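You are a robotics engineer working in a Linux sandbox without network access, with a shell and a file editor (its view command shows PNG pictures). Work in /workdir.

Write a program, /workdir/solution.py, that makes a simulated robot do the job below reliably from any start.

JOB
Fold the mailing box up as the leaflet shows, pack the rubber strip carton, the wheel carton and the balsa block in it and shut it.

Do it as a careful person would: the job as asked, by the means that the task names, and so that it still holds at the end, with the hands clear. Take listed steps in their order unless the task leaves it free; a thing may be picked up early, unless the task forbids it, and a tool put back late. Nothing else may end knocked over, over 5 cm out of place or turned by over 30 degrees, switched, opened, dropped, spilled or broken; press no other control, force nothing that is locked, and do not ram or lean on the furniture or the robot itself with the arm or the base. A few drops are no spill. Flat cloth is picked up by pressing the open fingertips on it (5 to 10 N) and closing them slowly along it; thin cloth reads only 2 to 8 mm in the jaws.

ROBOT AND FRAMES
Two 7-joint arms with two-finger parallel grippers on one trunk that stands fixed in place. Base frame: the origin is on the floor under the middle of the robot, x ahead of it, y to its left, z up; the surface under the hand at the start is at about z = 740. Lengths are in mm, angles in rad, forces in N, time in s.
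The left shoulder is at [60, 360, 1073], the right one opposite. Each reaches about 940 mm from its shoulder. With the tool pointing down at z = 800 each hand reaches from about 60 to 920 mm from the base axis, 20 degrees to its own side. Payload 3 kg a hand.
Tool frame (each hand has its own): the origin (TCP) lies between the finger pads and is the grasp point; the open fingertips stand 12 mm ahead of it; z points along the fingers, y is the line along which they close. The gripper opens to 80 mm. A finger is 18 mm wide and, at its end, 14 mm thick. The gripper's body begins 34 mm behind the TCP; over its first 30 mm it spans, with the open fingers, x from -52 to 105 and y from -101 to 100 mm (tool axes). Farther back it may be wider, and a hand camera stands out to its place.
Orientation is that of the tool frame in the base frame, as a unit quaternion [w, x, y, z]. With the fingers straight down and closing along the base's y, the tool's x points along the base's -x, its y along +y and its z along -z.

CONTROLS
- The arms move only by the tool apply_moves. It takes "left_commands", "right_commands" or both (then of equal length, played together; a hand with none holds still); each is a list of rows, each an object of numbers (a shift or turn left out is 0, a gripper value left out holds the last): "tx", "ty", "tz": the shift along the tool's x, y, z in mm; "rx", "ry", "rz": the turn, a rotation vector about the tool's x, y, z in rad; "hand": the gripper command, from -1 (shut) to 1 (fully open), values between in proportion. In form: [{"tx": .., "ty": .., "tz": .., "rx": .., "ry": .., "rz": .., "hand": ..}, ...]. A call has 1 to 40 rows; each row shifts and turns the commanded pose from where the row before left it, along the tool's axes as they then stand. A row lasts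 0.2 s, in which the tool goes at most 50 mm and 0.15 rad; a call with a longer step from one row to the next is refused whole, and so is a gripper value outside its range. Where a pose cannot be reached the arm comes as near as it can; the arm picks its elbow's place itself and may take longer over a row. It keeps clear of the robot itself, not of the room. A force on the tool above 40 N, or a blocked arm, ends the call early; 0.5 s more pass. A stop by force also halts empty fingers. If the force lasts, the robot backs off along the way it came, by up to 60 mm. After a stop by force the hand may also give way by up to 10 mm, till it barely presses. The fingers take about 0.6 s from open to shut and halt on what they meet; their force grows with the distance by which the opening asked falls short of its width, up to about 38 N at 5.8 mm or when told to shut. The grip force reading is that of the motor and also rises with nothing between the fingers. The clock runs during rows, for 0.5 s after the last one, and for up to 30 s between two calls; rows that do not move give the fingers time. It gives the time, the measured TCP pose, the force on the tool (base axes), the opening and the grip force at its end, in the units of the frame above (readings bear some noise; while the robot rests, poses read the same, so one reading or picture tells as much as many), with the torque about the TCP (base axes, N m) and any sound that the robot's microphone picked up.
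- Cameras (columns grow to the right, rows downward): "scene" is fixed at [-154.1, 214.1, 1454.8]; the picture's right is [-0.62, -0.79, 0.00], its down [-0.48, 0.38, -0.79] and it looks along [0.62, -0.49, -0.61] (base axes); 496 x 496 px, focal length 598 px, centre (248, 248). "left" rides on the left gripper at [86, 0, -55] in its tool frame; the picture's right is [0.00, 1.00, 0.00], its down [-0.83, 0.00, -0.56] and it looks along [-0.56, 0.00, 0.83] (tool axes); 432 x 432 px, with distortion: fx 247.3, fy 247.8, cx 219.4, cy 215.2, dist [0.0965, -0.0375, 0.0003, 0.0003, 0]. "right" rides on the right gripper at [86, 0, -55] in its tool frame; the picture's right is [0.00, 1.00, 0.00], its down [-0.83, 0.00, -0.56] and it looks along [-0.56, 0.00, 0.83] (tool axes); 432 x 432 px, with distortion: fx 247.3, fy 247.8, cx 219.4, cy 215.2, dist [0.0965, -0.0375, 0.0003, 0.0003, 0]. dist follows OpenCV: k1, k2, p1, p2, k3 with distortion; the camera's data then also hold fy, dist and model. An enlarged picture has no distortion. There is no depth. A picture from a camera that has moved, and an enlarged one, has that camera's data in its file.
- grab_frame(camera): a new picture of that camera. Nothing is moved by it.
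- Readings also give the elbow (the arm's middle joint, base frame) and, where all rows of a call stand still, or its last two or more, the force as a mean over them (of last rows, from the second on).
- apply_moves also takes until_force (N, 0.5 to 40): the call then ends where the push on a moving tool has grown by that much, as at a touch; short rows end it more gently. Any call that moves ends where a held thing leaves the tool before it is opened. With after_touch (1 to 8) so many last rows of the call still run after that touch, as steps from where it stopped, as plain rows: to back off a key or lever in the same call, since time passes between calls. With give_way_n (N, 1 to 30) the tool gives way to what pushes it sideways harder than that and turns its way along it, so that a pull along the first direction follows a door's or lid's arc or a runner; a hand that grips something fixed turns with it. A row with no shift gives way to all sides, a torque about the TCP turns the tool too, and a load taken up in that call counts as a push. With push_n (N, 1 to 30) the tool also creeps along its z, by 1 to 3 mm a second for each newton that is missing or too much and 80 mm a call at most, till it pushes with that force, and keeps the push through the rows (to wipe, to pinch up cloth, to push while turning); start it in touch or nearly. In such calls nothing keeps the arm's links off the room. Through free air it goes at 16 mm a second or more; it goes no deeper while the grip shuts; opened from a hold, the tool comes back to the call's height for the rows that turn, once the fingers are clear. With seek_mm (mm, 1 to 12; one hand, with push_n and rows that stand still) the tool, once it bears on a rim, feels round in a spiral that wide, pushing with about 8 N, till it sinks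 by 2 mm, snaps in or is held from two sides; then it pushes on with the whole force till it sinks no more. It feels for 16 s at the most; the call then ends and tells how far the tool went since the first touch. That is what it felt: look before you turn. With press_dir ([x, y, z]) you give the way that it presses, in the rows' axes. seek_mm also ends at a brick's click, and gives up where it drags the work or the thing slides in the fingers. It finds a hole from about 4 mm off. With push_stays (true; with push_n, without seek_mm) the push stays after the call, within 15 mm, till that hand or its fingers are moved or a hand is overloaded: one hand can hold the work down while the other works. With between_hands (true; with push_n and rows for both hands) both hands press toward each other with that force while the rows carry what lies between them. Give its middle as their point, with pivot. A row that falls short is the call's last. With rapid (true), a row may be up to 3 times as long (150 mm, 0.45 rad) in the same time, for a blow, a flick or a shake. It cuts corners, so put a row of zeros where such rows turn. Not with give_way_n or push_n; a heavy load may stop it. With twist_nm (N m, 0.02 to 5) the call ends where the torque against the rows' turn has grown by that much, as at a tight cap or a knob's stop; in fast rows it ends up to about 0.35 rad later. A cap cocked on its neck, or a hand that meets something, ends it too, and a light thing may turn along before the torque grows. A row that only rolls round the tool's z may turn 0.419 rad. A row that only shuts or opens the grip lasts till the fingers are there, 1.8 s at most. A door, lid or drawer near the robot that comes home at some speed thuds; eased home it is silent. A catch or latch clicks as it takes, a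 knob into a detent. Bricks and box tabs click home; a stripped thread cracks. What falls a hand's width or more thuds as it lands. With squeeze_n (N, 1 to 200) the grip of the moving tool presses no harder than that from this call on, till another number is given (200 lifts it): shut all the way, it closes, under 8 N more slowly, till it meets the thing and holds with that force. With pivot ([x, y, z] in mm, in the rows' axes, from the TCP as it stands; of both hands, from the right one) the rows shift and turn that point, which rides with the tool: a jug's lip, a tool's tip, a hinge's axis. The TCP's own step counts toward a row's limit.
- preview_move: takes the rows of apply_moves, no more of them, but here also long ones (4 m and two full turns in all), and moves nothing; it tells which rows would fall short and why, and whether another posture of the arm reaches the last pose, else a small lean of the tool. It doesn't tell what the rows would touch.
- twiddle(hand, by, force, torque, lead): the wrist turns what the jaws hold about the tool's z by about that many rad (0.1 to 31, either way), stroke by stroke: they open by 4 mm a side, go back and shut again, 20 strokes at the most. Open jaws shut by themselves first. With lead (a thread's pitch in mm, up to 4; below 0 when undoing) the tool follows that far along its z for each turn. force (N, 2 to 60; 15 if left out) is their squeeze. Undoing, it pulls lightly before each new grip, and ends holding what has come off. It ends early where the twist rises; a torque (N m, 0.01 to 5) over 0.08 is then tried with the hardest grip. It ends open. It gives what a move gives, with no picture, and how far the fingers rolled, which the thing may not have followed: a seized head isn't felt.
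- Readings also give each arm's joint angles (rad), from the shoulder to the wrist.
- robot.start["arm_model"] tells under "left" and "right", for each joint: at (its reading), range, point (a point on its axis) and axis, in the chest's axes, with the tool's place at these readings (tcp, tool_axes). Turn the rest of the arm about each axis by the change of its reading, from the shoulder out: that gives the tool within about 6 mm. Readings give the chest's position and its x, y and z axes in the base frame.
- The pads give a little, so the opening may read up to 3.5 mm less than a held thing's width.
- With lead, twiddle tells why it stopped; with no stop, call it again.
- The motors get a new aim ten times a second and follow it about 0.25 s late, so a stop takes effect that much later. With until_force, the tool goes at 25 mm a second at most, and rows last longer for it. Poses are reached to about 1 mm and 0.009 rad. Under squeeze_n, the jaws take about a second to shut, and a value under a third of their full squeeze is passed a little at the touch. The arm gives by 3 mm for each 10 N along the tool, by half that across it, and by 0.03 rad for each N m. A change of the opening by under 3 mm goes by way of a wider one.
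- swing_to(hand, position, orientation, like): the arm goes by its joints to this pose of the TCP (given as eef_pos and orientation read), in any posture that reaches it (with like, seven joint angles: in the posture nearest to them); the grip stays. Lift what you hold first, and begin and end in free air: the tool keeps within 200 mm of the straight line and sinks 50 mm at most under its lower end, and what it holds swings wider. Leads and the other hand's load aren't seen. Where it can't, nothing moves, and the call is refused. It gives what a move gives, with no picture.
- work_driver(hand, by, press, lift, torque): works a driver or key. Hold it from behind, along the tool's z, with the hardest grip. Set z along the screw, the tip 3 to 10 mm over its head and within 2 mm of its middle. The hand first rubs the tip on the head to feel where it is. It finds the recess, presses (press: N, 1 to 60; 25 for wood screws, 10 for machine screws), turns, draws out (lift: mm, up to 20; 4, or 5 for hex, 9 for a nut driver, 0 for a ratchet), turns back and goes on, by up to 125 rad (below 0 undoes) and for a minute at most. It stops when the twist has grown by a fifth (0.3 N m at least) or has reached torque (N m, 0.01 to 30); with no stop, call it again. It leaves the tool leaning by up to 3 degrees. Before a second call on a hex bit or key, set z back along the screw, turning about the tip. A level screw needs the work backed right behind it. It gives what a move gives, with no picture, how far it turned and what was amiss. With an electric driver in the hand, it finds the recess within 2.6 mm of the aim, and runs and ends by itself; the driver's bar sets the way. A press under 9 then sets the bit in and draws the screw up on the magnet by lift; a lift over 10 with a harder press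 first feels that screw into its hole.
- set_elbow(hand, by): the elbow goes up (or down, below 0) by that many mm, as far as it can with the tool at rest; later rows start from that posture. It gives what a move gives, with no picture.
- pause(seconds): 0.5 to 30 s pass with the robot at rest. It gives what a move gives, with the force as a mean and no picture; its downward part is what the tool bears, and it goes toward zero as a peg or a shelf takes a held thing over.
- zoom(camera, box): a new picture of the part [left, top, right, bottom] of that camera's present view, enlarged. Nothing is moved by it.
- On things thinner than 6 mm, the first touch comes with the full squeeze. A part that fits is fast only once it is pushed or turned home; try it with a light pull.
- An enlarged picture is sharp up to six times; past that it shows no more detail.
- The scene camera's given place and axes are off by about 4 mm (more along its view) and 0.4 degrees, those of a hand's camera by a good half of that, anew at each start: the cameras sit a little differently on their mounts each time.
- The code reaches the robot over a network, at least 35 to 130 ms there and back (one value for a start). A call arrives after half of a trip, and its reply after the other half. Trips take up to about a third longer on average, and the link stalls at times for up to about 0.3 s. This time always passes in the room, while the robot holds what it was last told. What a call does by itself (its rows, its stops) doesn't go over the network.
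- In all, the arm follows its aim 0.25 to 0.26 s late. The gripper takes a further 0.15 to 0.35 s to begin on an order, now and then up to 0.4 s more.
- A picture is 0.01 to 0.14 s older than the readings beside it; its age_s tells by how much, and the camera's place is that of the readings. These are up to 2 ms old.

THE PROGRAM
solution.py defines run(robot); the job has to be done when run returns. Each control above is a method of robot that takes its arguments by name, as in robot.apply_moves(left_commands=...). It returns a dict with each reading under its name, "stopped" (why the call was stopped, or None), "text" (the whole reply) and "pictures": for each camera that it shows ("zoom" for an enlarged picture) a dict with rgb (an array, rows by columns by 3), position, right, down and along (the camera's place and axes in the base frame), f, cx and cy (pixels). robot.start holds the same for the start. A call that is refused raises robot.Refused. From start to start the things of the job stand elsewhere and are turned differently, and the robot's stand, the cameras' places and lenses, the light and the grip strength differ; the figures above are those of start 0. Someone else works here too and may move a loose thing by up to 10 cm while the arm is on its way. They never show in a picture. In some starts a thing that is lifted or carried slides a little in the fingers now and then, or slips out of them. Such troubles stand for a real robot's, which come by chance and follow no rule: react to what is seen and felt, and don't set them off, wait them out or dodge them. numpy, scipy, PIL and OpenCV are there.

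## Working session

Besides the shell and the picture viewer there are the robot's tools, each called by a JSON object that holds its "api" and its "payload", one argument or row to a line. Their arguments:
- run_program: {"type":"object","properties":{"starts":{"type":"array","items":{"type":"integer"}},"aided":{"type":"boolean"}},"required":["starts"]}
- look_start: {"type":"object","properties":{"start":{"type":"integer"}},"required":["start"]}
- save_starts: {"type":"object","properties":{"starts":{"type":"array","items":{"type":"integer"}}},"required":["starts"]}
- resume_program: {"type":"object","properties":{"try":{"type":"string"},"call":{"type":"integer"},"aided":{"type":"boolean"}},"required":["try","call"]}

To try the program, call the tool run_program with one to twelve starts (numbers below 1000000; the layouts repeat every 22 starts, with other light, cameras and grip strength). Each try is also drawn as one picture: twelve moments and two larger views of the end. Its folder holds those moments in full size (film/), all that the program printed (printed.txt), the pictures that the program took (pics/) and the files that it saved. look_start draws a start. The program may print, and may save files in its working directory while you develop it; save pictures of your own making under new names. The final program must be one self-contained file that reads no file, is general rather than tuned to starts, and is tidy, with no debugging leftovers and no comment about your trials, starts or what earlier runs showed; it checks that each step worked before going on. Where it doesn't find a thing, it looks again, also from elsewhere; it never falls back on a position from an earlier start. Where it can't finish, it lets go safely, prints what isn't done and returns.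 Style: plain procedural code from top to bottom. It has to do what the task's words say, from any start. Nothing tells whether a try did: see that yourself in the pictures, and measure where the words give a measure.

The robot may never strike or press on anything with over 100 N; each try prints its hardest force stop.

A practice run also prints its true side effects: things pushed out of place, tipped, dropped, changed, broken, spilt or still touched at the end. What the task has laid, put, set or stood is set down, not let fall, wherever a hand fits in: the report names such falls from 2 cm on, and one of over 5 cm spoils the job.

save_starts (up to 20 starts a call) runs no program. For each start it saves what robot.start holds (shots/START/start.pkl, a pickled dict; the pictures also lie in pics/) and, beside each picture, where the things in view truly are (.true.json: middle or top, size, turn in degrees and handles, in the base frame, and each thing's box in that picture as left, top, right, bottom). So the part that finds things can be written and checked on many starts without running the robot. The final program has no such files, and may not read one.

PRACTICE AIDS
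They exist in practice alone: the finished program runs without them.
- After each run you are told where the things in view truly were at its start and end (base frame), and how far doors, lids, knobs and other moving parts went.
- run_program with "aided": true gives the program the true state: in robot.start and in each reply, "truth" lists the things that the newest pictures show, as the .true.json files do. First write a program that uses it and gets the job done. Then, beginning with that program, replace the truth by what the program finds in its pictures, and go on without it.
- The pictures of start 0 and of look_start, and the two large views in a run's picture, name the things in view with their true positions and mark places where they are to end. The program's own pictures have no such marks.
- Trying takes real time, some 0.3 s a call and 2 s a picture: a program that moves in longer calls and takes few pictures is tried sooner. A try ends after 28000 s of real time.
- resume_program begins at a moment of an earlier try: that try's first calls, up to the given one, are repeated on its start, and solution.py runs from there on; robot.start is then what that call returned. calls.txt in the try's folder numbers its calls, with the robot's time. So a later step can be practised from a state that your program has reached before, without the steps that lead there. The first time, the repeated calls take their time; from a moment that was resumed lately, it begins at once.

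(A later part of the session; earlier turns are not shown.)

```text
-    """Checks the box's place from where the hands hover. In a repeated step the box has just been found from above."""
-    if not fit_box([take_picture(option["hand"]) for option in options if "rotation" in option], slack=1.0) and not S["failures"]:
+    """Checks the box's place from where the hands hover. In a repeated step it has just been found from above."""
+    pictures = [take_picture(option["hand"]) for option in options if "rotation" in option]
+    if not fit_box(pictures, slack=1.0) and not S["failures"]:
         raise RuntimeError("the box is not where it was")
@@ -13,3 +13,4 @@
                 touch = tips_at(point, rotation)
-                options.append(dict(poses=[raised(touch, HOVER - point[2]), touch], point=point, rotation=rotation, width=width, cost=cost))
+                options.append(dict(poses=[raised(touch, HOVER - point[2]), touch], point=point, rotation=rotation,
+                                    width=width, cost=cost))
     return options
@@ -55,2 +56,8 @@
 
+def spread(points, places):
+    """Where points of the box's frame lie on the table, for each of many places of the box."""
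+    (x, y), c, s = points.T[:2], cos(places[:, 2:]), sin(places[:, 2:])
+    return places[:, None, :2] + np.dstack([c * x - s * y, s * x + c * y])
+
+
 def places_for_box():
@@ -61,7 +68,4 @@
 
-    def spread(points, places):
-        c, s = cos(places[:, 2:]), sin(places[:, 2:])
-        return places[:, None, :2] + np.dstack([c * points[:, 0] - s * points[:, 1], s * points[:, 0] + c * points[:, 1]])
-
-    places = np.stack(np.meshgrid(np.arange(360, 680, 15.0), np.arange(-330, 300, 15.0), np.arange(-30, 91, 10.0)), -1).reshape(-1, 3)
+    axes = np.arange(360, 680, 15.0), np.arange(-330, 300, 15.0), np.arange(-30, 91, 10.0)
+    places = np.stack(np.meshgrid(*axes), -1).reshape(-1, 3)
     borne = vec((-90, -80), (90, -80), (-90, 80), (90, 80), (0, 200 if S["packed"] else -120))
@@ -72,6 +76,7 @@
     middle = spread(vec((0, 110 if S["packed"] else -30)), places)[:, 0]
-    cost = (((middle - [500, 0]) / [70, 150]) ** 2).sum(1) + (places[:, 2] / 30) ** 2 + (((places - S["box"]) / [300, 300, 90]) ** 2).sum(1)
-    cost += (np.maximum(40 - map_at(free, spread(rim, places)).min(1), 0) / 18) ** 2
-    cost += (np.maximum(300 - map_at(S["clutter"][-1][1], places), 0) / 30) ** 2
-    cost += (np.maximum(210 - spread(rim, places)[..., 0].min(1), 0) / 20) ** 2
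+    cost = (((middle - [500, 0]) / [70, 150]) ** 2).sum(1) + (places[:, 2] / 30) ** 2       # square between the arms
+    cost += (((places - S["box"]) / [300, 300, 90]) ** 2).sum(1)                            # a short way off
+    cost += (np.maximum(40 - map_at(free, spread(rim, places)).min(1), 0) / 18) ** 2        # with room around it
+    cost += (np.maximum(300 - map_at(S["clutter"][-1][1], places), 0) / 30) ** 2            # away from the leaflet
+    cost += (np.maximum(210 - spread(rim, places)[..., 0].min(1), 0) / 20) ** 2             # and from the trunk
     return best_places(places, cost, S["box"])
@@ -79,2 +84,7 @@
 
+def sliding(option, place, shares):
+    """The poses of a hand that holds a side wall, at shares of the box's way to a place."""
+    return [tips_at(option["point"], option["rotation"], S["box"] + share * (place - S["box"])) for share in shares]
+
+
 def carry_options(place):
@@ -84,3 +94,3 @@
             option = pinch_option(sx, 28, tool(camera), spare=list(PANELS))
-            option["poses"] += [tips_at(option["point"], option["rotation"], S["box"] + share * (place - S["box"])) for share in (0.5, 1)]
+            option["poses"] += sliding(option, place, (0.5, 1))
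             options.append(option)
@@ -93,5 +103,5 @@
     glance(chosen)
-    work, start = chosen[0], S["box"]
+    work = chosen[0]
     pinch(work)
-    move(work["hand"], [tips_at(work["point"], work["rotation"], start + share * (place - start)) for share in np.linspace(0.1, 1, 10)], step=20)
+    move(work["hand"], sliding(work, place, np.linspace(0.1, 1, 10)), step=20)
     S["box"] = place.copy()
@@ -13,4 +13,4 @@
     _, crease, outward, _ = PANELS[name]
-    way = heading(outward)
-    point = vec(*crease, height) + work["at"] * abs(heading(outward + 90)) + (out + half_width(work["rotation"], way)) * way
+    way, along = heading(outward), abs(heading(outward + 90))
+    point = vec(*crease, height) + work["at"] * along + (out + half_width(work["rotation"], way)) * way
     return tips_at(point, work["rotation"])
@@ -20,6 +20,6 @@
     """Where the fingers stand when they have pushed a panel round to an angle."""
-    if name in EARS.values():
+    if name in EARS.values():                   # an ear is drawn upward on its way, so that it clears the bottom
         sx, sy = next(key for key in EARS if EARS[key] == name)
         side = min(S["angles"][SIDES[sx]], 84) - np.interp(angle, [0, 60, 110, 150], [0, 8, 8, 0])
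-        rotation, shift = panel_frames({**S["angles"], name: angle, SIDES[sx]: side})[name]     # drawn upward, its corner clears the bottom
+        rotation, shift = panel_frames({**S["angles"], name: angle, SIDES[sx]: side})[name]
         fingers = work["rotation"]
@@ -28,7 +28,7 @@
         return tips_at(rotation @ vec(120 * sx, 113 * sy - 2, 0) + shift + corner * [1, 1, 0], fingers)
-    length = length_of(name)
+    length, c, s = length_of(name), cos(angle), sin(angle)
     if angle > 90:
-        return edge_pose(name, work, (length - 11) * cos(angle) - 0.5 * sin(angle), 1.5 + (length - 11) * sin(angle) + 0.5 * cos(angle))
-    return edge_pose(name, work, length * cos(angle) + 1.5 * sin(angle) - np.interp(angle, [40, 60, 90], [6, 3, 2]),
-                     max(length * sin(angle) - np.interp(angle, [40, 60, 90], [7, 10, 11]), 2))
+        return edge_pose(name, work, (length - 11) * c - 0.5 * s, 1.5 + (length - 11) * s + 0.5 * c)
+    return edge_pose(name, work, length * c + 1.5 * s - np.interp(angle, [40, 60, 90], [6, 3, 2]),
+                     max(length * s - np.interp(angle, [40, 60, 90], [7, 10, 11]), 2))
 
@@ -40,3 +40,4 @@
         works = [dict(rotation=tool(camera)) for camera in (90, -90, 0, 180)]
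-        works += [dict(rotation=tool(toward + 180, 20, toward), cost=30) for toward in (outward, PANELS[PANELS[name][0]][2])]
+        works += [dict(rotation=tool(toward + 180, 20, toward), cost=30)
+                  for toward in (outward, PANELS[PANELS[name][0]][2])]
         holds = (press_options([(0, -0.8 * y)]) + press_options([(0, 148 if y < 0 else -105)], cost=5)
@@ -44,15 +45,24 @@
     elif name in SIDES.values():
-        works = [dict(at=at, rotation=tool(camera), cost=15 * (camera % 180 == 0)) for at in (-62, 62) for camera in (90, -90, outward + 180)]
-        holds = press_options([(-x / 8, -52), (-x / 8, 52)], width=44) + press_options([(-0.6 * x, -58), (-0.6 * x, 58)], cost=25)
+        works = [dict(at=at, rotation=tool(camera), cost=15 * (camera % 180 == 0))
+                 for at in (-62, 62) for camera in (90, -90, outward + 180)]
+        holds = (press_options([(-x / 8, -52), (-x / 8, 52)], width=44)
+                 + press_options([(-0.6 * x, -58), (-0.6 * x, 58)], cost=25))
     elif name in WINGS.values():
         works = [dict(at=181, rotation=tool(-90)), dict(at=243, rotation=tool(90))]
-        holds = (press_options([(-x / 4, 245)], [90], lean=25, toward=90) + press_options([(-0.53 * x, 255)], [90], cost=10)
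-                 + press_options([(-0.53 * x, 168)], [-90], cost=10) + press_options([(-0.53 * x, 152)], [-90], cost=30))
+        holds = press_options([(-x / 4, 245)], [90], lean=25, toward=90)
+        for at, camera, cost in ((255, 90, 10), (168, -90, 10), (152, -90, 30)):
+            holds += press_options([(-0.53 * x, at)], [camera], cost=cost)
     else:
         works = [dict(at=at, rotation=tool(camera)) for at in (-58, 58) for camera in (90, 90 - 90 * np.sign(at))]
-        holds = sum((press_options([(at, 185)], [90 - 90 * np.sign(at)]) + press_options([(at, 163)], [-90], cost=25) for at in (-49, 49)), [])
+        holds = []
+        for at in (-49, 49):
+            holds += press_options([(at, 185)], [90 - 90 * np.sign(at)]) + press_options([(at, 163)], [-90], cost=25)
     for work in works:
-        first = pushing_pose(name, work, -40) if name in EARS.values() else edge_pose(name, work, length_of(name) + 13, 1)
+        if name in EARS.values():
+            first = pushing_pose(name, work, -40)
+        else:
+            first = edge_pose(name, work, length_of(name) + 13, 1)
         hover = raised(first, TABLE + HOVER + TIP - first[0][2])
-        work.update(poses=[hover, first] + [pushing_pose(name, work, angle) for angle in (50, 90, 125, 160)], spare=[name])
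+        pushes = [pushing_pose(name, work, angle) for angle in (50, 90, 125, 160)]
+        work.update(poses=[hover, first, *pushes], spare=[name])
     return works, holds
@@ -146,7 +156,10 @@
```

```bash
cd /workdir/src; wc -l *.py; cat mk; cat mkd; for f in k_fold l_pack m_lid n_run; do echo "=== $f"; diff -U1 ../src_pre/$f.py $f.py | head -400; done | head -700
```

```text
    84 a_base.py
    95 b_arm.py
    57 c_model.py
   157 d_plan.py
    31 dry.py
   170 e_move.py
     4 ed.py
   103 f_see.py
    22 fake.py
   156 g_find.py
   103 h_things.py
    96 i_look.py
   126 j_carry.py
   241 k_fold.py
   261 l_pack.py
     7 ld.py
    95 m_lid.py
    61 n_run.py
    12 tsurv.py
    14 tthing.py
    18 vmap.py
    29 vp.py
    11 vt.py
    11 why.py
    85 x_dev.py
    26 x_survey.py
  2075 total
#!/bin/sh
cd /workdir/src; cat "$@" > /workdir/solution.py
#!/usr/bin/env python3
# mkd [state.pkl] [extra files]: builds the dev solution
import sys,pickle,zlib,base64
src=''.join(open(f'/workdir/src/{f}.py').read() for f in 'a_base b_arm c_model d_plan e_move f_see g_find h_things i_look j_carry k_fold l_pack m_lid n_run x_dev'.split())
for a,b in (("    return max(angles[scores.argmax()]",'    S["score"] = scores.max()\n'),("    if close >= max(4",'    S["fit"] = int(close), looked_for\n'),("    return place if score >=",'    S["score"] = score\n')):
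    assert src.count(a)==1; src=src.replace(a,b+a)
for a in sys.argv[1:]:
    if a.endswith('.pkl'):
        raw=open(a,'rb').read(); st=pickle.loads(raw); print('resume at call',st['n'],'after',st['done'][-1])
        src+=f"\nD['resume']={base64.b64encode(zlib.compress(raw)).decode()!r}\n"
    elif a.endswith('.py'): src+=open(a).read()
    else: src+='\n'+a+'\n'
open('/workdir/solution.py','w').write(src); compile(src,'s','exec')
=== k_fold
--- ../src_pre/k_fold.py	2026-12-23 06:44:26.279220789 +0000
+++ k_fold.py	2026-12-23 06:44:26.298940883 +0000
@@ -13,4 +13,4 @@
     _, crease, outward, _ = PANELS[name]
-    way = heading(outward)
-    point = vec(*crease, height) + work["at"] * abs(heading(outward + 90)) + (out + half_width(work["rotation"], way)) * way
+    way, along = heading(outward), abs(heading(outward + 90))
+    point = vec(*crease, height) + work["at"] * along + (out + half_width(work["rotation"], way)) * way
     return tips_at(point, work["rotation"])
@@ -20,6 +20,6 @@
     """Where the fingers stand when they have pushed a panel round to an angle."""
-    if name in EARS.values():
+    if name in EARS.values():                   # an ear is drawn upward on its way, so that it clears the bottom
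         sx, sy = next(key for key in EARS if EARS[key] == name)
         side = min(S["angles"][SIDES[sx]], 84) - np.interp(angle, [0, 60, 110, 150], [0, 8, 8, 0])
-        rotation, shift = panel_frames({**S["angles"], name: angle, SIDES[sx]: side})[name]     # drawn upward, its corner clears the bottom
+        rotation, shift = panel_frames({**S["angles"], name: angle, SIDES[sx]: side})[name]
         fingers = work["rotation"]
@@ -28,7 +28,7 @@
         return tips_at(rotation @ vec(120 * sx, 113 * sy - 2, 0) + shift + corner * [1, 1, 0], fingers)
-    length = length_of(name)
+    length, c, s = length_of(name), cos(angle), sin(angle)
     if angle > 90:
-        return edge_pose(name, work, (length - 11) * cos(angle) - 0.5 * sin(angle), 1.5 + (length - 11) * sin(angle) + 0.5 * cos(angle))
-    return edge_pose(name, work, length * cos(angle) + 1.5 * sin(angle) - np.interp(angle, [40, 60, 90], [6, 3, 2]),
-                     max(length * sin(angle) - np.interp(angle, [40, 60, 90], [7, 10, 11]), 2))
+        return edge_pose(name, work, (length - 11) * c - 0.5 * s, 1.5 + (length - 11) * s + 0.5 * c)
+    return edge_pose(name, work, length * c + 1.5 * s - np.interp(angle, [40, 60, 90], [6, 3, 2]),
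+                     max(length * s - np.interp(angle, [40, 60, 90], [7, 10, 11]), 2))
 
@@ -40,3 +40,4 @@
         works = [dict(rotation=tool(camera)) for camera in (90, -90, 0, 180)]
-        works += [dict(rotation=tool(toward + 180, 20, toward), cost=30) for toward in (outward, PANELS[PANELS[name][0]][2])]
+        works += [dict(rotation=tool(toward + 180, 20, toward), cost=30)
+                  for toward in (outward, PANELS[PANELS[name][0]][2])]
         holds = (press_options([(0, -0.8 * y)]) + press_options([(0, 148 if y < 0 else -105)], cost=5)
@@ -44,15 +45,24 @@
     elif name in SIDES.values():
-        works = [dict(at=at, rotation=tool(camera), cost=15 * (camera % 180 == 0)) for at in (-62, 62) for camera in (90, -90, outward + 180)]
-        holds = press_options([(-x / 8, -52), (-x / 8, 52)], width=44) + press_options([(-0.6 * x, -58), (-0.6 * x, 58)], cost=25)
+        works = [dict(at=at, rotation=tool(camera), cost=15 * (camera % 180 == 0))
+                 for at in (-62, 62) for camera in (90, -90, outward + 180)]
+        holds = (press_options([(-x / 8, -52), (-x / 8, 52)], width=44)
+                 + press_options([(-0.6 * x, -58), (-0.6 * x, 58)], cost=25))
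     elif name in WINGS.values():
         works = [dict(at=181, rotation=tool(-90)), dict(at=243, rotation=tool(90))]
-        holds = (press_options([(-x / 4, 245)], [90], lean=25, toward=90) + press_options([(-0.53 * x, 255)], [90], cost=10)
-                 + press_options([(-0.53 * x, 168)], [-90], cost=10) + press_options([(-0.53 * x, 152)], [-90], cost=30))
+        holds = press_options([(-x / 4, 245)], [90], lean=25, toward=90)
+        for at, camera, cost in ((255, 90, 10), (168, -90, 10), (152, -90, 30)):
+            holds += press_options([(-0.53 * x, at)], [camera], cost=cost)
     else:
         works = [dict(at=at, rotation=tool(camera)) for at in (-58, 58) for camera in (90, 90 - 90 * np.sign(at))]
-        holds = sum((press_options([(at, 185)], [90 - 90 * np.sign(at)]) + press_options([(at, 163)], [-90], cost=25) for at in (-49, 49)), [])
+        holds = []
+        for at in (-49, 49):
+            holds += press_options([(at, 185)], [90 - 90 * np.sign(at)]) + press_options([(at, 163)], [-90], cost=25)
     for work in works:
-        first = pushing_pose(name, work, -40) if name in EARS.values() else edge_pose(name, work, length_of(name) + 13, 1)
+        if name in EARS.values():
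+            first = pushing_pose(name, work, -40)
+        else:
+            first = edge_pose(name, work, length_of(name) + 13, 1)
         hover = raised(first, TABLE + HOVER + TIP - first[0][2])
-        work.update(poses=[hover, first] + [pushing_pose(name, work, angle) for angle in (50, 90, 125, 160)], spare=[name])
+        pushes = [pushing_pose(name, work, angle) for angle in (50, 90, 125, 160)]
+        work.update(poses=[hover, first, *pushes], spare=[name])
     return works, holds
@@ -146,7 +156,10 @@
 def roll_options():
-    works = [dict(at=at, pair=sx, rotation=tool(camera), cost=abs(at) / 2, spare=["front wall", "wall top", "inner wall", SIDES[-sx]])
+    """The ways to roll the front wall with one hand while the other holds the box by a side."""
+    works = [dict(at=at, pair=sx, rotation=tool(camera), cost=abs(at) / 2)
              for at in (-25, -5, 5, 25) for sx in SIDES for camera in (0, 180)]
     for work in works:
-        work["poses"] = [jaw_pose(work, 109, HOVER), side_pose(work, 26, 85), side_pose(work, 26, 35), jaw_pose(work, 109, 1),
-                         jaw_pose(work, 0, 85, 44), jaw_pose(work, -40, 6, 28), jaw_pose(work, -22, 9, 10, tilt=15)]
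+        work["spare"] = ["front wall", "wall top", "inner wall", SIDES[-work["pair"]]]
+        work["poses"] = [jaw_pose(work, 109, HOVER), side_pose(work, 26, 85), side_pose(work, 26, 35),
+                         jaw_pose(work, 109, 1), jaw_pose(work, 0, 85, 44), jaw_pose(work, -40, 6, 28),
+                         jaw_pose(work, -22, 9, 10, tilt=15)]
     return works, [pinch_option(sx, 50, tool(90, 15, 90), pair=sx, spare=[SIDES[sx]]) for sx in SIDES]
@@ -166,3 +179,4 @@
             slipped = force_on(hand)[1] > -1.0
-            move(hand, [jaw_pose(work, *point) for point in (edge[6] - [0, 7], edge[5] - [0, 7], (length + 3, edge[4, 1]), (length + 3, 16))], step=20)
+            back = edge[6] - [0, 7], edge[5] - [0, 7], (length + 3, edge[4, 1]), (length + 3, 16)
+            move(hand, [jaw_pose(work, *point) for point in back], step=20)
             if slipped:
@@ -177,3 +191,3 @@
 def lock_inner_wall(work):
-    """Folds the inner wall down between the jaws and presses its tabs home with the palm. Tells whether they clicked."""
+    """Folds the inner wall down between the jaws and presses its tabs home with the palm. Tells if they clicked."""
     hand, clicks = work["hand"], S["clicks"]
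@@ -206,4 +220,4 @@
         raise RuntimeError("the arms would be in each other's way")
-    move(hand, [side_pose(work, 26, 85), side_pose(work, 26, 35)], grip=0)      # a side that sags lifts its ear into the roll
-    move(hand, [side_pose(work, 0, 35)], step=6, rest=5)
+    move(hand, [side_pose(work, 26, 85), side_pose(work, 26, 35)], grip=0)
+    move(hand, [side_pose(work, 0, 35)], step=6, rest=5)        # a side that sags would lift its ear into the roll
     move(hand, [side_pose(work, 16, 40), side_pose(work, 16, 85), jaw_pose(work, 109, 85)])
@@ -211,3 +225,4 @@
         move(hand, [jaw_pose(work, -8, 24, 70)], grip=70)
-        move(hand, [jaw_pose(work, face - 83.3, up, 70) for face, up in ((50, 26), (40, 32), (28, 37), (14, 41), (1.5, 43))], step=6)
+        way = (50, 26), (40, 32), (28, 37), (14, 41), (1.5, 43)
+        move(hand, [jaw_pose(work, face - 83.3, up, 70) for face, up in way], step=6)
         move(hand, [jaw_pose(work, -56, 43, 44)], step=3, grip=44)
@@ -217,3 +232,4 @@
         shapes = (77, 20, 10, 34), (81, 35, 13, 33), (83, 52, 16, 32), (85, 66, 22, 32), (86, 76, 30, 32)
-        move(hand, [jaw_pose(work, *roll_point(*shape), 44, lean) for shape, lean in zip(shapes, (4, 4, 0, 0, -4))], step=8)
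+        leans = 4, 4, 0, 0, -4
+        move(hand, [jaw_pose(work, *roll_point(*shape), 44, lean) for shape, lean in zip(shapes, leans)], step=8)
         move(hand, [jaw_pose(work, -36, 38, 44)], step=6)
=== l_pack
--- ../src_pre/l_pack.py	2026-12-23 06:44:26.278797808 +0000
+++ l_pack.py	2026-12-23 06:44:26.299062593 +0000
@@ -9,3 +9,4 @@
 def between(start, end, share):
-    return start[0] + share * (end[0] - start[0]), start[1] @ Rotation.from_rotvec(share * rotation_vector(start[1].T @ end[1])).as_matrix()
+    spin = Rotation.from_rotvec(share * rotation_vector(start[1].T @ end[1]))
+    return start[0] + share * (end[0] - start[0]), start[1] @ spin.as_matrix()
 
@@ -19,4 +20,6 @@
     """A map of the distance to all that stands in the way of a thing or of the fingers that take it."""
-    taken = [taken_cells(set(S["things"]) - {name}), grown(taken_cells([]), 8)] + [draw_thing(other, spot_of(other)) for other in S["packed"]]
-    return distance_from(cv2.polylines(np.any(taken, 0).astype(np.uint8), [to_cells(to_base(np.c_[PANELS["bottom"][3], np.zeros(4)]))], True, 1))
+    taken = [taken_cells(set(S["things"]) - {name}), grown(taken_cells([]), 8)]
+    taken += [draw_thing(other, spot_of(other)) for other in S["packed"]]
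+    walls = to_cells(to_base(np.c_[PANELS["bottom"][3], np.zeros(4)]))
+    return distance_from(cv2.polylines(np.any(taken, 0).astype(np.uint8), [walls], True, 1))
 
@@ -29,3 +32,4 @@
     """Whether fingers come down there without meeting anything that has been seen, or felt more than once."""
-    return map_at(free, fingers).min() > 12 and sum(np.linalg.norm(fingers - bump, axis=1).min() < 14 for bump in S["bumps"]) < 3
+    felt = sum(np.linalg.norm(fingers - bump, axis=1).min() < 14 for bump in S["bumps"])
+    return map_at(free, fingers).min() > 12 and felt <= len(fingers)
 
@@ -41,10 +45,12 @@
     for camera, yaw in ((0, 0), (0, 180), (180, 0), (180, 180)):
-        place = spot_of(name) + [0, 0, yaw]
-        grasp, put = tips_at(GRASP * UP, tool(camera), S["things"][name]), tips_at((GRASP + CARD) * UP, tool(camera), place)
+        place, point, rotation = spot_of(name) + [0, 0, yaw], GRASP * UP, tool(camera)
+        grasp, put = tips_at(point, rotation, S["things"][name]), tips_at(point + CARD * UP, rotation, place)
         way = [between(raised(grasp, CARRY), raised(put, CARRY - CARD), share) for share in (0, 0.33, 0.67, 1)]
         turned = np.degrees(np.linalg.norm(rotation_vector(grasp[1].T @ put[1])))
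-        openings = [width + more for more in (10, 20) if has_finger_room(fingers_beside(name, GRASP * UP, tool(camera), width + more), free)]
+        openings = [opening for opening in (width + 10, width + 20)
+                    if has_finger_room(fingers_beside(name, point, rotation, opening), free)]
         if turned < 160 and openings:
-            options.append(dict(poses=[raised(grasp, HOVER), grasp, *way, put], point=GRASP * UP, rotation=tool(camera), across=width,
-                                opening=openings[-1], place=place, cost=turned / 10, spare=[name, "bottom"]))
+            options.append(dict(poses=[raised(grasp, HOVER), grasp, *way, put], point=point, rotation=rotation,
+                                across=width, opening=openings[-1], place=place, cost=turned / 10,
+                                spare=[name, "bottom"]))
     return options, None
@@ -62,5 +68,5 @@
             if askew < 40 and span < 72 and has_finger_room(fingers_beside(name, point, rotation, opening), free):
-                grasp = tips_at(point, rotation, S["things"][name])
-                options.append(dict(poses=[*way_down(grasp), tips_at(point, rotation, place)], point=point, rotation=rotation,
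-                                    across=across, opening=opening, place=place, cost=(lean + span) / 3 + askew, spare=[name]))
+                poses = [*way_down(tips_at(point, rotation, S["things"][name])), tips_at(point, rotation, place)]
+                options.append(dict(poses=poses, point=point, rotation=rotation, across=across, opening=opening,
+                                    place=place, cost=(lean + span) / 3 + askew, spare=[name]))
     return options, None
@@ -79,4 +85,4 @@
             touch = tips_at(point, rotation, (*here[:2], 0))
-            options.append(dict(poses=[*way_down(touch), (touch[0] + way, rotation)], point=point, rotation=rotation, way=way,
-                                cost=lean / 3 + nearer, spare=[name, "bottom"]))
+            options.append(dict(poses=[*way_down(touch), (touch[0] + way, rotation)], point=point, rotation=rotation,
+                                way=way, cost=lean / 3 + nearer, spare=[name, "bottom"]))
     return options, None
@@ -85,11 +91,12 @@
 def tip_options(name):
-    """The ways to tip a thing that stands on a side or an end over toward the side with more room, by its upper edge."""
-    place, free = S["things"][name], room_around(name)
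-    ahead = max((1, -1), key=lambda sign: map_at(free, to_base([(x, sign * y, 0) for x in (-20, 20) for y in (20, 35, 50)], place)).mean())
+    """The ways to tip a thing that stands on a side or an end over by its upper edge, to where there is more room."""
+    place, free, (_, width, height) = S["things"][name], room_around(name), S["sizes"][name]
+    beside = vec(*[(x, y, 0) for x in (-20, 20) for y in (20, 35, 50)])
+    ahead = max((1, -1), key=lambda sign: map_at(free, to_base(sign * beside, place)).mean())
     options = []
-    for camera in (0, 90, 180, 270):
-        edge = S["sizes"][name][1] / 2 - 11 + half_width(tool(camera), heading(90))
-        arc = [tips_at(vec(0, ahead * (edge + on), S["sizes"][name][2] - down), tool(camera), place)
+    for rotation in (tool(camera) for camera in (0, 90, 180, 270)):
+        edge = width / 2 - 11 + half_width(rotation, heading(90))
+        arc = [tips_at(vec(0, ahead * (edge + on), height - down), rotation, place)
                for on, down in ((0, 0), (14, 0), (26, 3), (38, 9))]
-        options.append(dict(poses=[raised(arc[0], HOVER - S["sizes"][name][2]), *arc], rotation=tool(camera), spare=[name, "bottom"]))
+        options.append(dict(poses=[raised(arc[0], HOVER - height), *arc], rotation=rotation, spare=[name, "bottom"]))
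     return options, None
@@ -102,3 +109,4 @@
     free = distance_from(taken_cells(set(S["things"]) - {name}) | draw_box(S["box"]))
-    rim = to_base(vec(*[(x, y, 0) for x in (-0.5, 0, 0.5) for y in (-0.5, 0, 0.5)]) * THINGS[name][0], (0, 0, now[2]))[:, :2]
+    rim = vec(*[(x, y, 0) for x in (-0.5, 0, 0.5) for y in (-0.5, 0, 0.5)]) * THINGS[name][0]
+    rim = to_base(rim, (0, 0, now[2]))[:, :2]
     least = np.minimum(map_at(free, now[:2] + rim) - 3, 8)
@@ -109,3 +117,4 @@
     cost = np.linalg.norm(places - now, axis=1) + 3 * np.maximum(reach - 720, 0)
-    return best_places(places, cost + 3 * np.maximum(80 - map_at(free, places), 0) + 2 * np.maximum(150 - map_at(S["clutter"][-1][1], places), 0), now)
+    cost += 3 * np.maximum(80 - map_at(free, places), 0) + 2 * np.maximum(150 - map_at(S["clutter"][-1][1], places), 0)
+    return best_places(places, cost, now)
 
@@ -210,3 +219,3 @@
 def put_in_box(name, work, grasp):
-    """Lifts a held thing over the wall and sets it down at its spot; if that is not free, it goes back to where it lay."""
+    """Lifts a held thing over the wall and sets it down at its spot; if that is not free, back where it lay."""
     hand, (over, put) = work["hand"], work["poses"][-2:]
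=== m_lid
--- ../src_pre/m_lid.py	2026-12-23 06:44:26.278820208 +0000
+++ m_lid.py	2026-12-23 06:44:26.299164723 +0000
@@ -11,3 +11,4 @@
     """The point of the flap's outer face at which it is pushed, with the back wall against its ears."""
-    return vec(82, 46.5) + 148 * heading(slope)[:2] + 29 * heading(slope + flap)[:2] + 1.5 * heading(slope + flap - 90)[:2]
+    crease = vec(82, 46.5) + 148 * heading(slope)[:2]
+    return crease + 29 * heading(slope + flap)[:2] + 1.5 * heading(slope + flap - 90)[:2]
 
@@ -17,3 +18,9 @@
     away = option["away"]
-    return tips_at(vec(option["at"], y + away * 9 * cos(lean), z - 9 * sin(lean)), turn(heading(180), away * lean) @ option["rotation"])
+    rotation = turn(heading(180), away * lean) @ option["rotation"]
+    return tips_at(vec(option["at"], y + away * 9 * cos(lean), z - 9 * sin(lean)), rotation)
+
+
+def round_crease(work, ways):
+    """Finger poses round the lid's crease, each given by its distance from it, its angle and the hand's lean."""
+    return [finger_pose(work, 124 + far * cos(angle), 1.5 + far * sin(angle), lean) for far, angle, lean in ways]
 
@@ -21,10 +28,11 @@
 def lid_options():
-    """One hand works the lid with one finger while the rest of it passes beside the box; the other is at the front wall."""
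-    works = [dict(at=125 * sx, away=1, pair=sx, rotation=tool(camera), spare=list(PANELS)) for sx in SIDES for camera in (90, -90)]
-    holds = [dict(at=25 * sx, away=-1, pair=sx, rotation=tool(-90), spare=list(PANELS)) for sx in SIDES]
-    for work in works:
-        ways = (305, HOVER, 0), (305, 21, 0), (230, 110, 0), (155, 150, 0), (300, 55, 25), (215, 90, 25), (124, 122, 25), (126, 9, 25), (20, 53, 25)
-        work["poses"] = [finger_pose(work, *way) for way in ways]
-    for hold in holds:
-        hold["poses"] = [finger_pose(hold, *way) for way in ((-110, HOVER, 40), (-80.5, 39, 40), (-116, 105, 15), (-57, 88, 15), (-63, 55, 15))]
+    """One hand works the lid with one finger, the rest of it beside the box; the other hand is at the front wall."""
+    works = [dict(at=125 * sx, away=1, pair=sx, rotation=tool(camera)) for sx in SIDES for camera in (90, -90)]
+    holds = [dict(at=25 * sx, away=-1, pair=sx, rotation=tool(-90)) for sx in SIDES]
+    work_ways = ((305, HOVER, 0), (305, 21, 0), (230, 110, 0), (155, 150, 0), (300, 55, 25), (215, 90, 25),
+                 (124, 122, 25), (126, 9, 25), (20, 53, 25))
+    hold_ways = (-110, HOVER, 40), (-80.5, 39, 40), (-116, 105, 15), (-57, 88, 15), (-63, 55, 15)
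+    for options, ways in ((works, work_ways), (holds, hold_ways)):
+        for option in options:
+            option.update(poses=[finger_pose(option, *way) for way in ways], spare=list(PANELS))
     return works, holds
@@ -35,12 +43,9 @@
     hand = work["hand"]
-
-    def round_crease(ways):
-        return [finger_pose(work, 124 + radius * cos(angle), 1.5 + radius * sin(angle), lean) for radius, angle, lean in ways]
-
     move(hand, [finger_pose(work, 305, 21, 0)], grip=80)
-    move(hand, round_crease([(166, 7.3, 0), (153, 9.5, 0)]), step=6, rest=2)
+    move(hand, round_crease(work, [(166, 7.3, 0), (153, 9.5, 0)]), step=6, rest=2)
     S["angles"]["lid"] = max(S["angles"]["lid"], 25.0)
-    move(hand, round_crease([(152, angle, 0) for angle in (15, 25, 35, 45, 55, 65, 78)]), step=12, rest=3)
-    move(hand, round_crease([(156, 60, 0), (170, 40, 0), (200, 25, 15), (190, 16, 25)]), step=25)
-    move(hand, round_crease([(125, angle, 25) for angle in (18, 30, 45)] + [(124, 60, 25), (123, 75, 25), (122, 89, 25)]), step=12, rest=3)
+    move(hand, round_crease(work, [(152, angle, 0) for angle in (15, 25, 35, 45, 55, 65, 78)]), step=12, rest=3)
+    move(hand, round_crease(work, [(156, 60, 0), (170, 40, 0), (200, 25, 15), (190, 16, 25)]), step=25)
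+    upright = (125, 18, 25), (125, 30, 25), (125, 45, 25), (124, 60, 25), (123, 75, 25), (122, 89, 25)
+    move(hand, round_crease(work, upright), step=12, rest=3)
     move(hand, [finger_pose(work, y, z, 25) for y, z in ((123, 70), (126, 30), (130, 9.5))], step=15)
@@ -54,3 +59,4 @@
     arc = (8, 86, 1), (20, 86, 1), (35, 88, 0.9), (50, 98, 0.7), (65, 113, 0.5), (82, 130, 0.4)
-    move(hand, [finger_pose(work, *on_lid(back, slope, 8) - [share * bite, 0], 25) for back, slope, share in arc], step=5, rest=3)
+    points = [on_lid(back, slope, 8) - [share * bite, 0] for back, slope, share in arc]
+    move(hand, [finger_pose(work, *point, 25) for point in points], step=5, rest=3)
     move(hand, [finger_pose(work, y, z, 25) for y, z in ((100, 50), (120, 42), (122, 70))], step=12)
@@ -70,6 +76,7 @@
         raise RuntimeError("the lid does not come over")
-    move(other, [finger_pose(hold, -110, 42, 40), finger_pose(hold, -116, 105, 15), finger_pose(hold, *on_flap(152, 35), 15)], step=20)
+    to_flap = (-110, 42, 40), (-116, 105, 15), (*on_flap(152, 35), 15)
+    move(other, [finger_pose(hold, *way) for way in to_flap], step=20)
     shapes = (152, 50), (152, 65), (151, 80), (150, 95), (150, 106)
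     move(other, [finger_pose(hold, *on_flap(*shape), 15) for shape in shapes], step=4, rest=2)
-    for slope in range(152, 167, 2):            # the lid is pressed down ahead of the flap's finger, or that would push the box away
+    for slope in range(152, 167, 2):            # the lid goes down first, or the flap's finger would push the box away
         move(hand, [finger_pose(work, *on_lid(86, slope + 3, 62), 25)], step=3)
@@ -80,3 +87,3 @@
     home = tips_of(hand)[2] < 53.5
-    move(hand, [finger_pose(work, 35, 66, 25), finger_pose(work, 135, 75, 25)], step=20)      # clear of a lid that springs back
+    move(hand, [finger_pose(work, 35, 66, 25), finger_pose(work, 135, 75, 25)], step=20)    # the lid may spring back
     lift(hand, 200)
@@ -85,3 +92,3 @@
     colours, shown = from_above(picture, to_base(grid_points((-70, -55), (36, 28), CELL, 48 - TABLE)))
-    if not home or not shown.any() or (colours[shown][:, 0] > -0.22).mean() > 0.05:     # the things or the table still show
+    if not home or not shown.any() or (colours[shown][:, 0] > -0.22).mean() > 0.05:     # the things still show
         raise RuntimeError("the lid does not stay shut")
=== n_run
--- ../src_pre/n_run.py	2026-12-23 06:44:26.278833378 +0000
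+++ n_run.py	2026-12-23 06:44:26.299247303 +0000
@@ -38,5 +38,17 @@
 def run(robot):
-    S.update(robot=robot, readings=dict(robot.start), clicks=0, box=None, things={}, packed=[], faces=dict.fromkeys(THINGS, 1), sizes={}, bumps=[],
-             angles=dict.fromkeys(PANELS, 0.0), mounts={hand: np.zeros(6) for hand in SIDE}, clutter=[(275, np.zeros(MAP_SHAPE))])
-    S["aim"] = {hand: pose_of(hand) for hand in SIDE}
+    S.update(
+        robot=robot,
+        readings=dict(robot.start),
+        clicks=0,                                       # how many have been heard
+        mounts={hand: np.zeros(6) for hand in SIDE},    # each hand camera's shift and turn on its mount
+        box=None,                                       # its place
+        angles=dict.fromkeys(PANELS, 0.0),              # how far each crease is folded
+        things={},                                      # the places of those not yet packed
+        faces=dict.fromkeys(THINGS, 1),                 # how many of its faces a thing may have uppermost
+        sizes={},                                       # its length, width and height as it lies
+        packed=[],
+        bumps=[],                                       # where fingers have met something unseen
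+        clutter=[(275, np.zeros(MAP_SHAPE))],           # heights, with maps of the distance to all that is as high
+    )
+    S["aim"] = {hand: pose_of(hand) for hand in SIDE}   # the commanded poses
     steps = job_steps() if attempt("find the box and the things", survey) else [("the whole job", None)]
```

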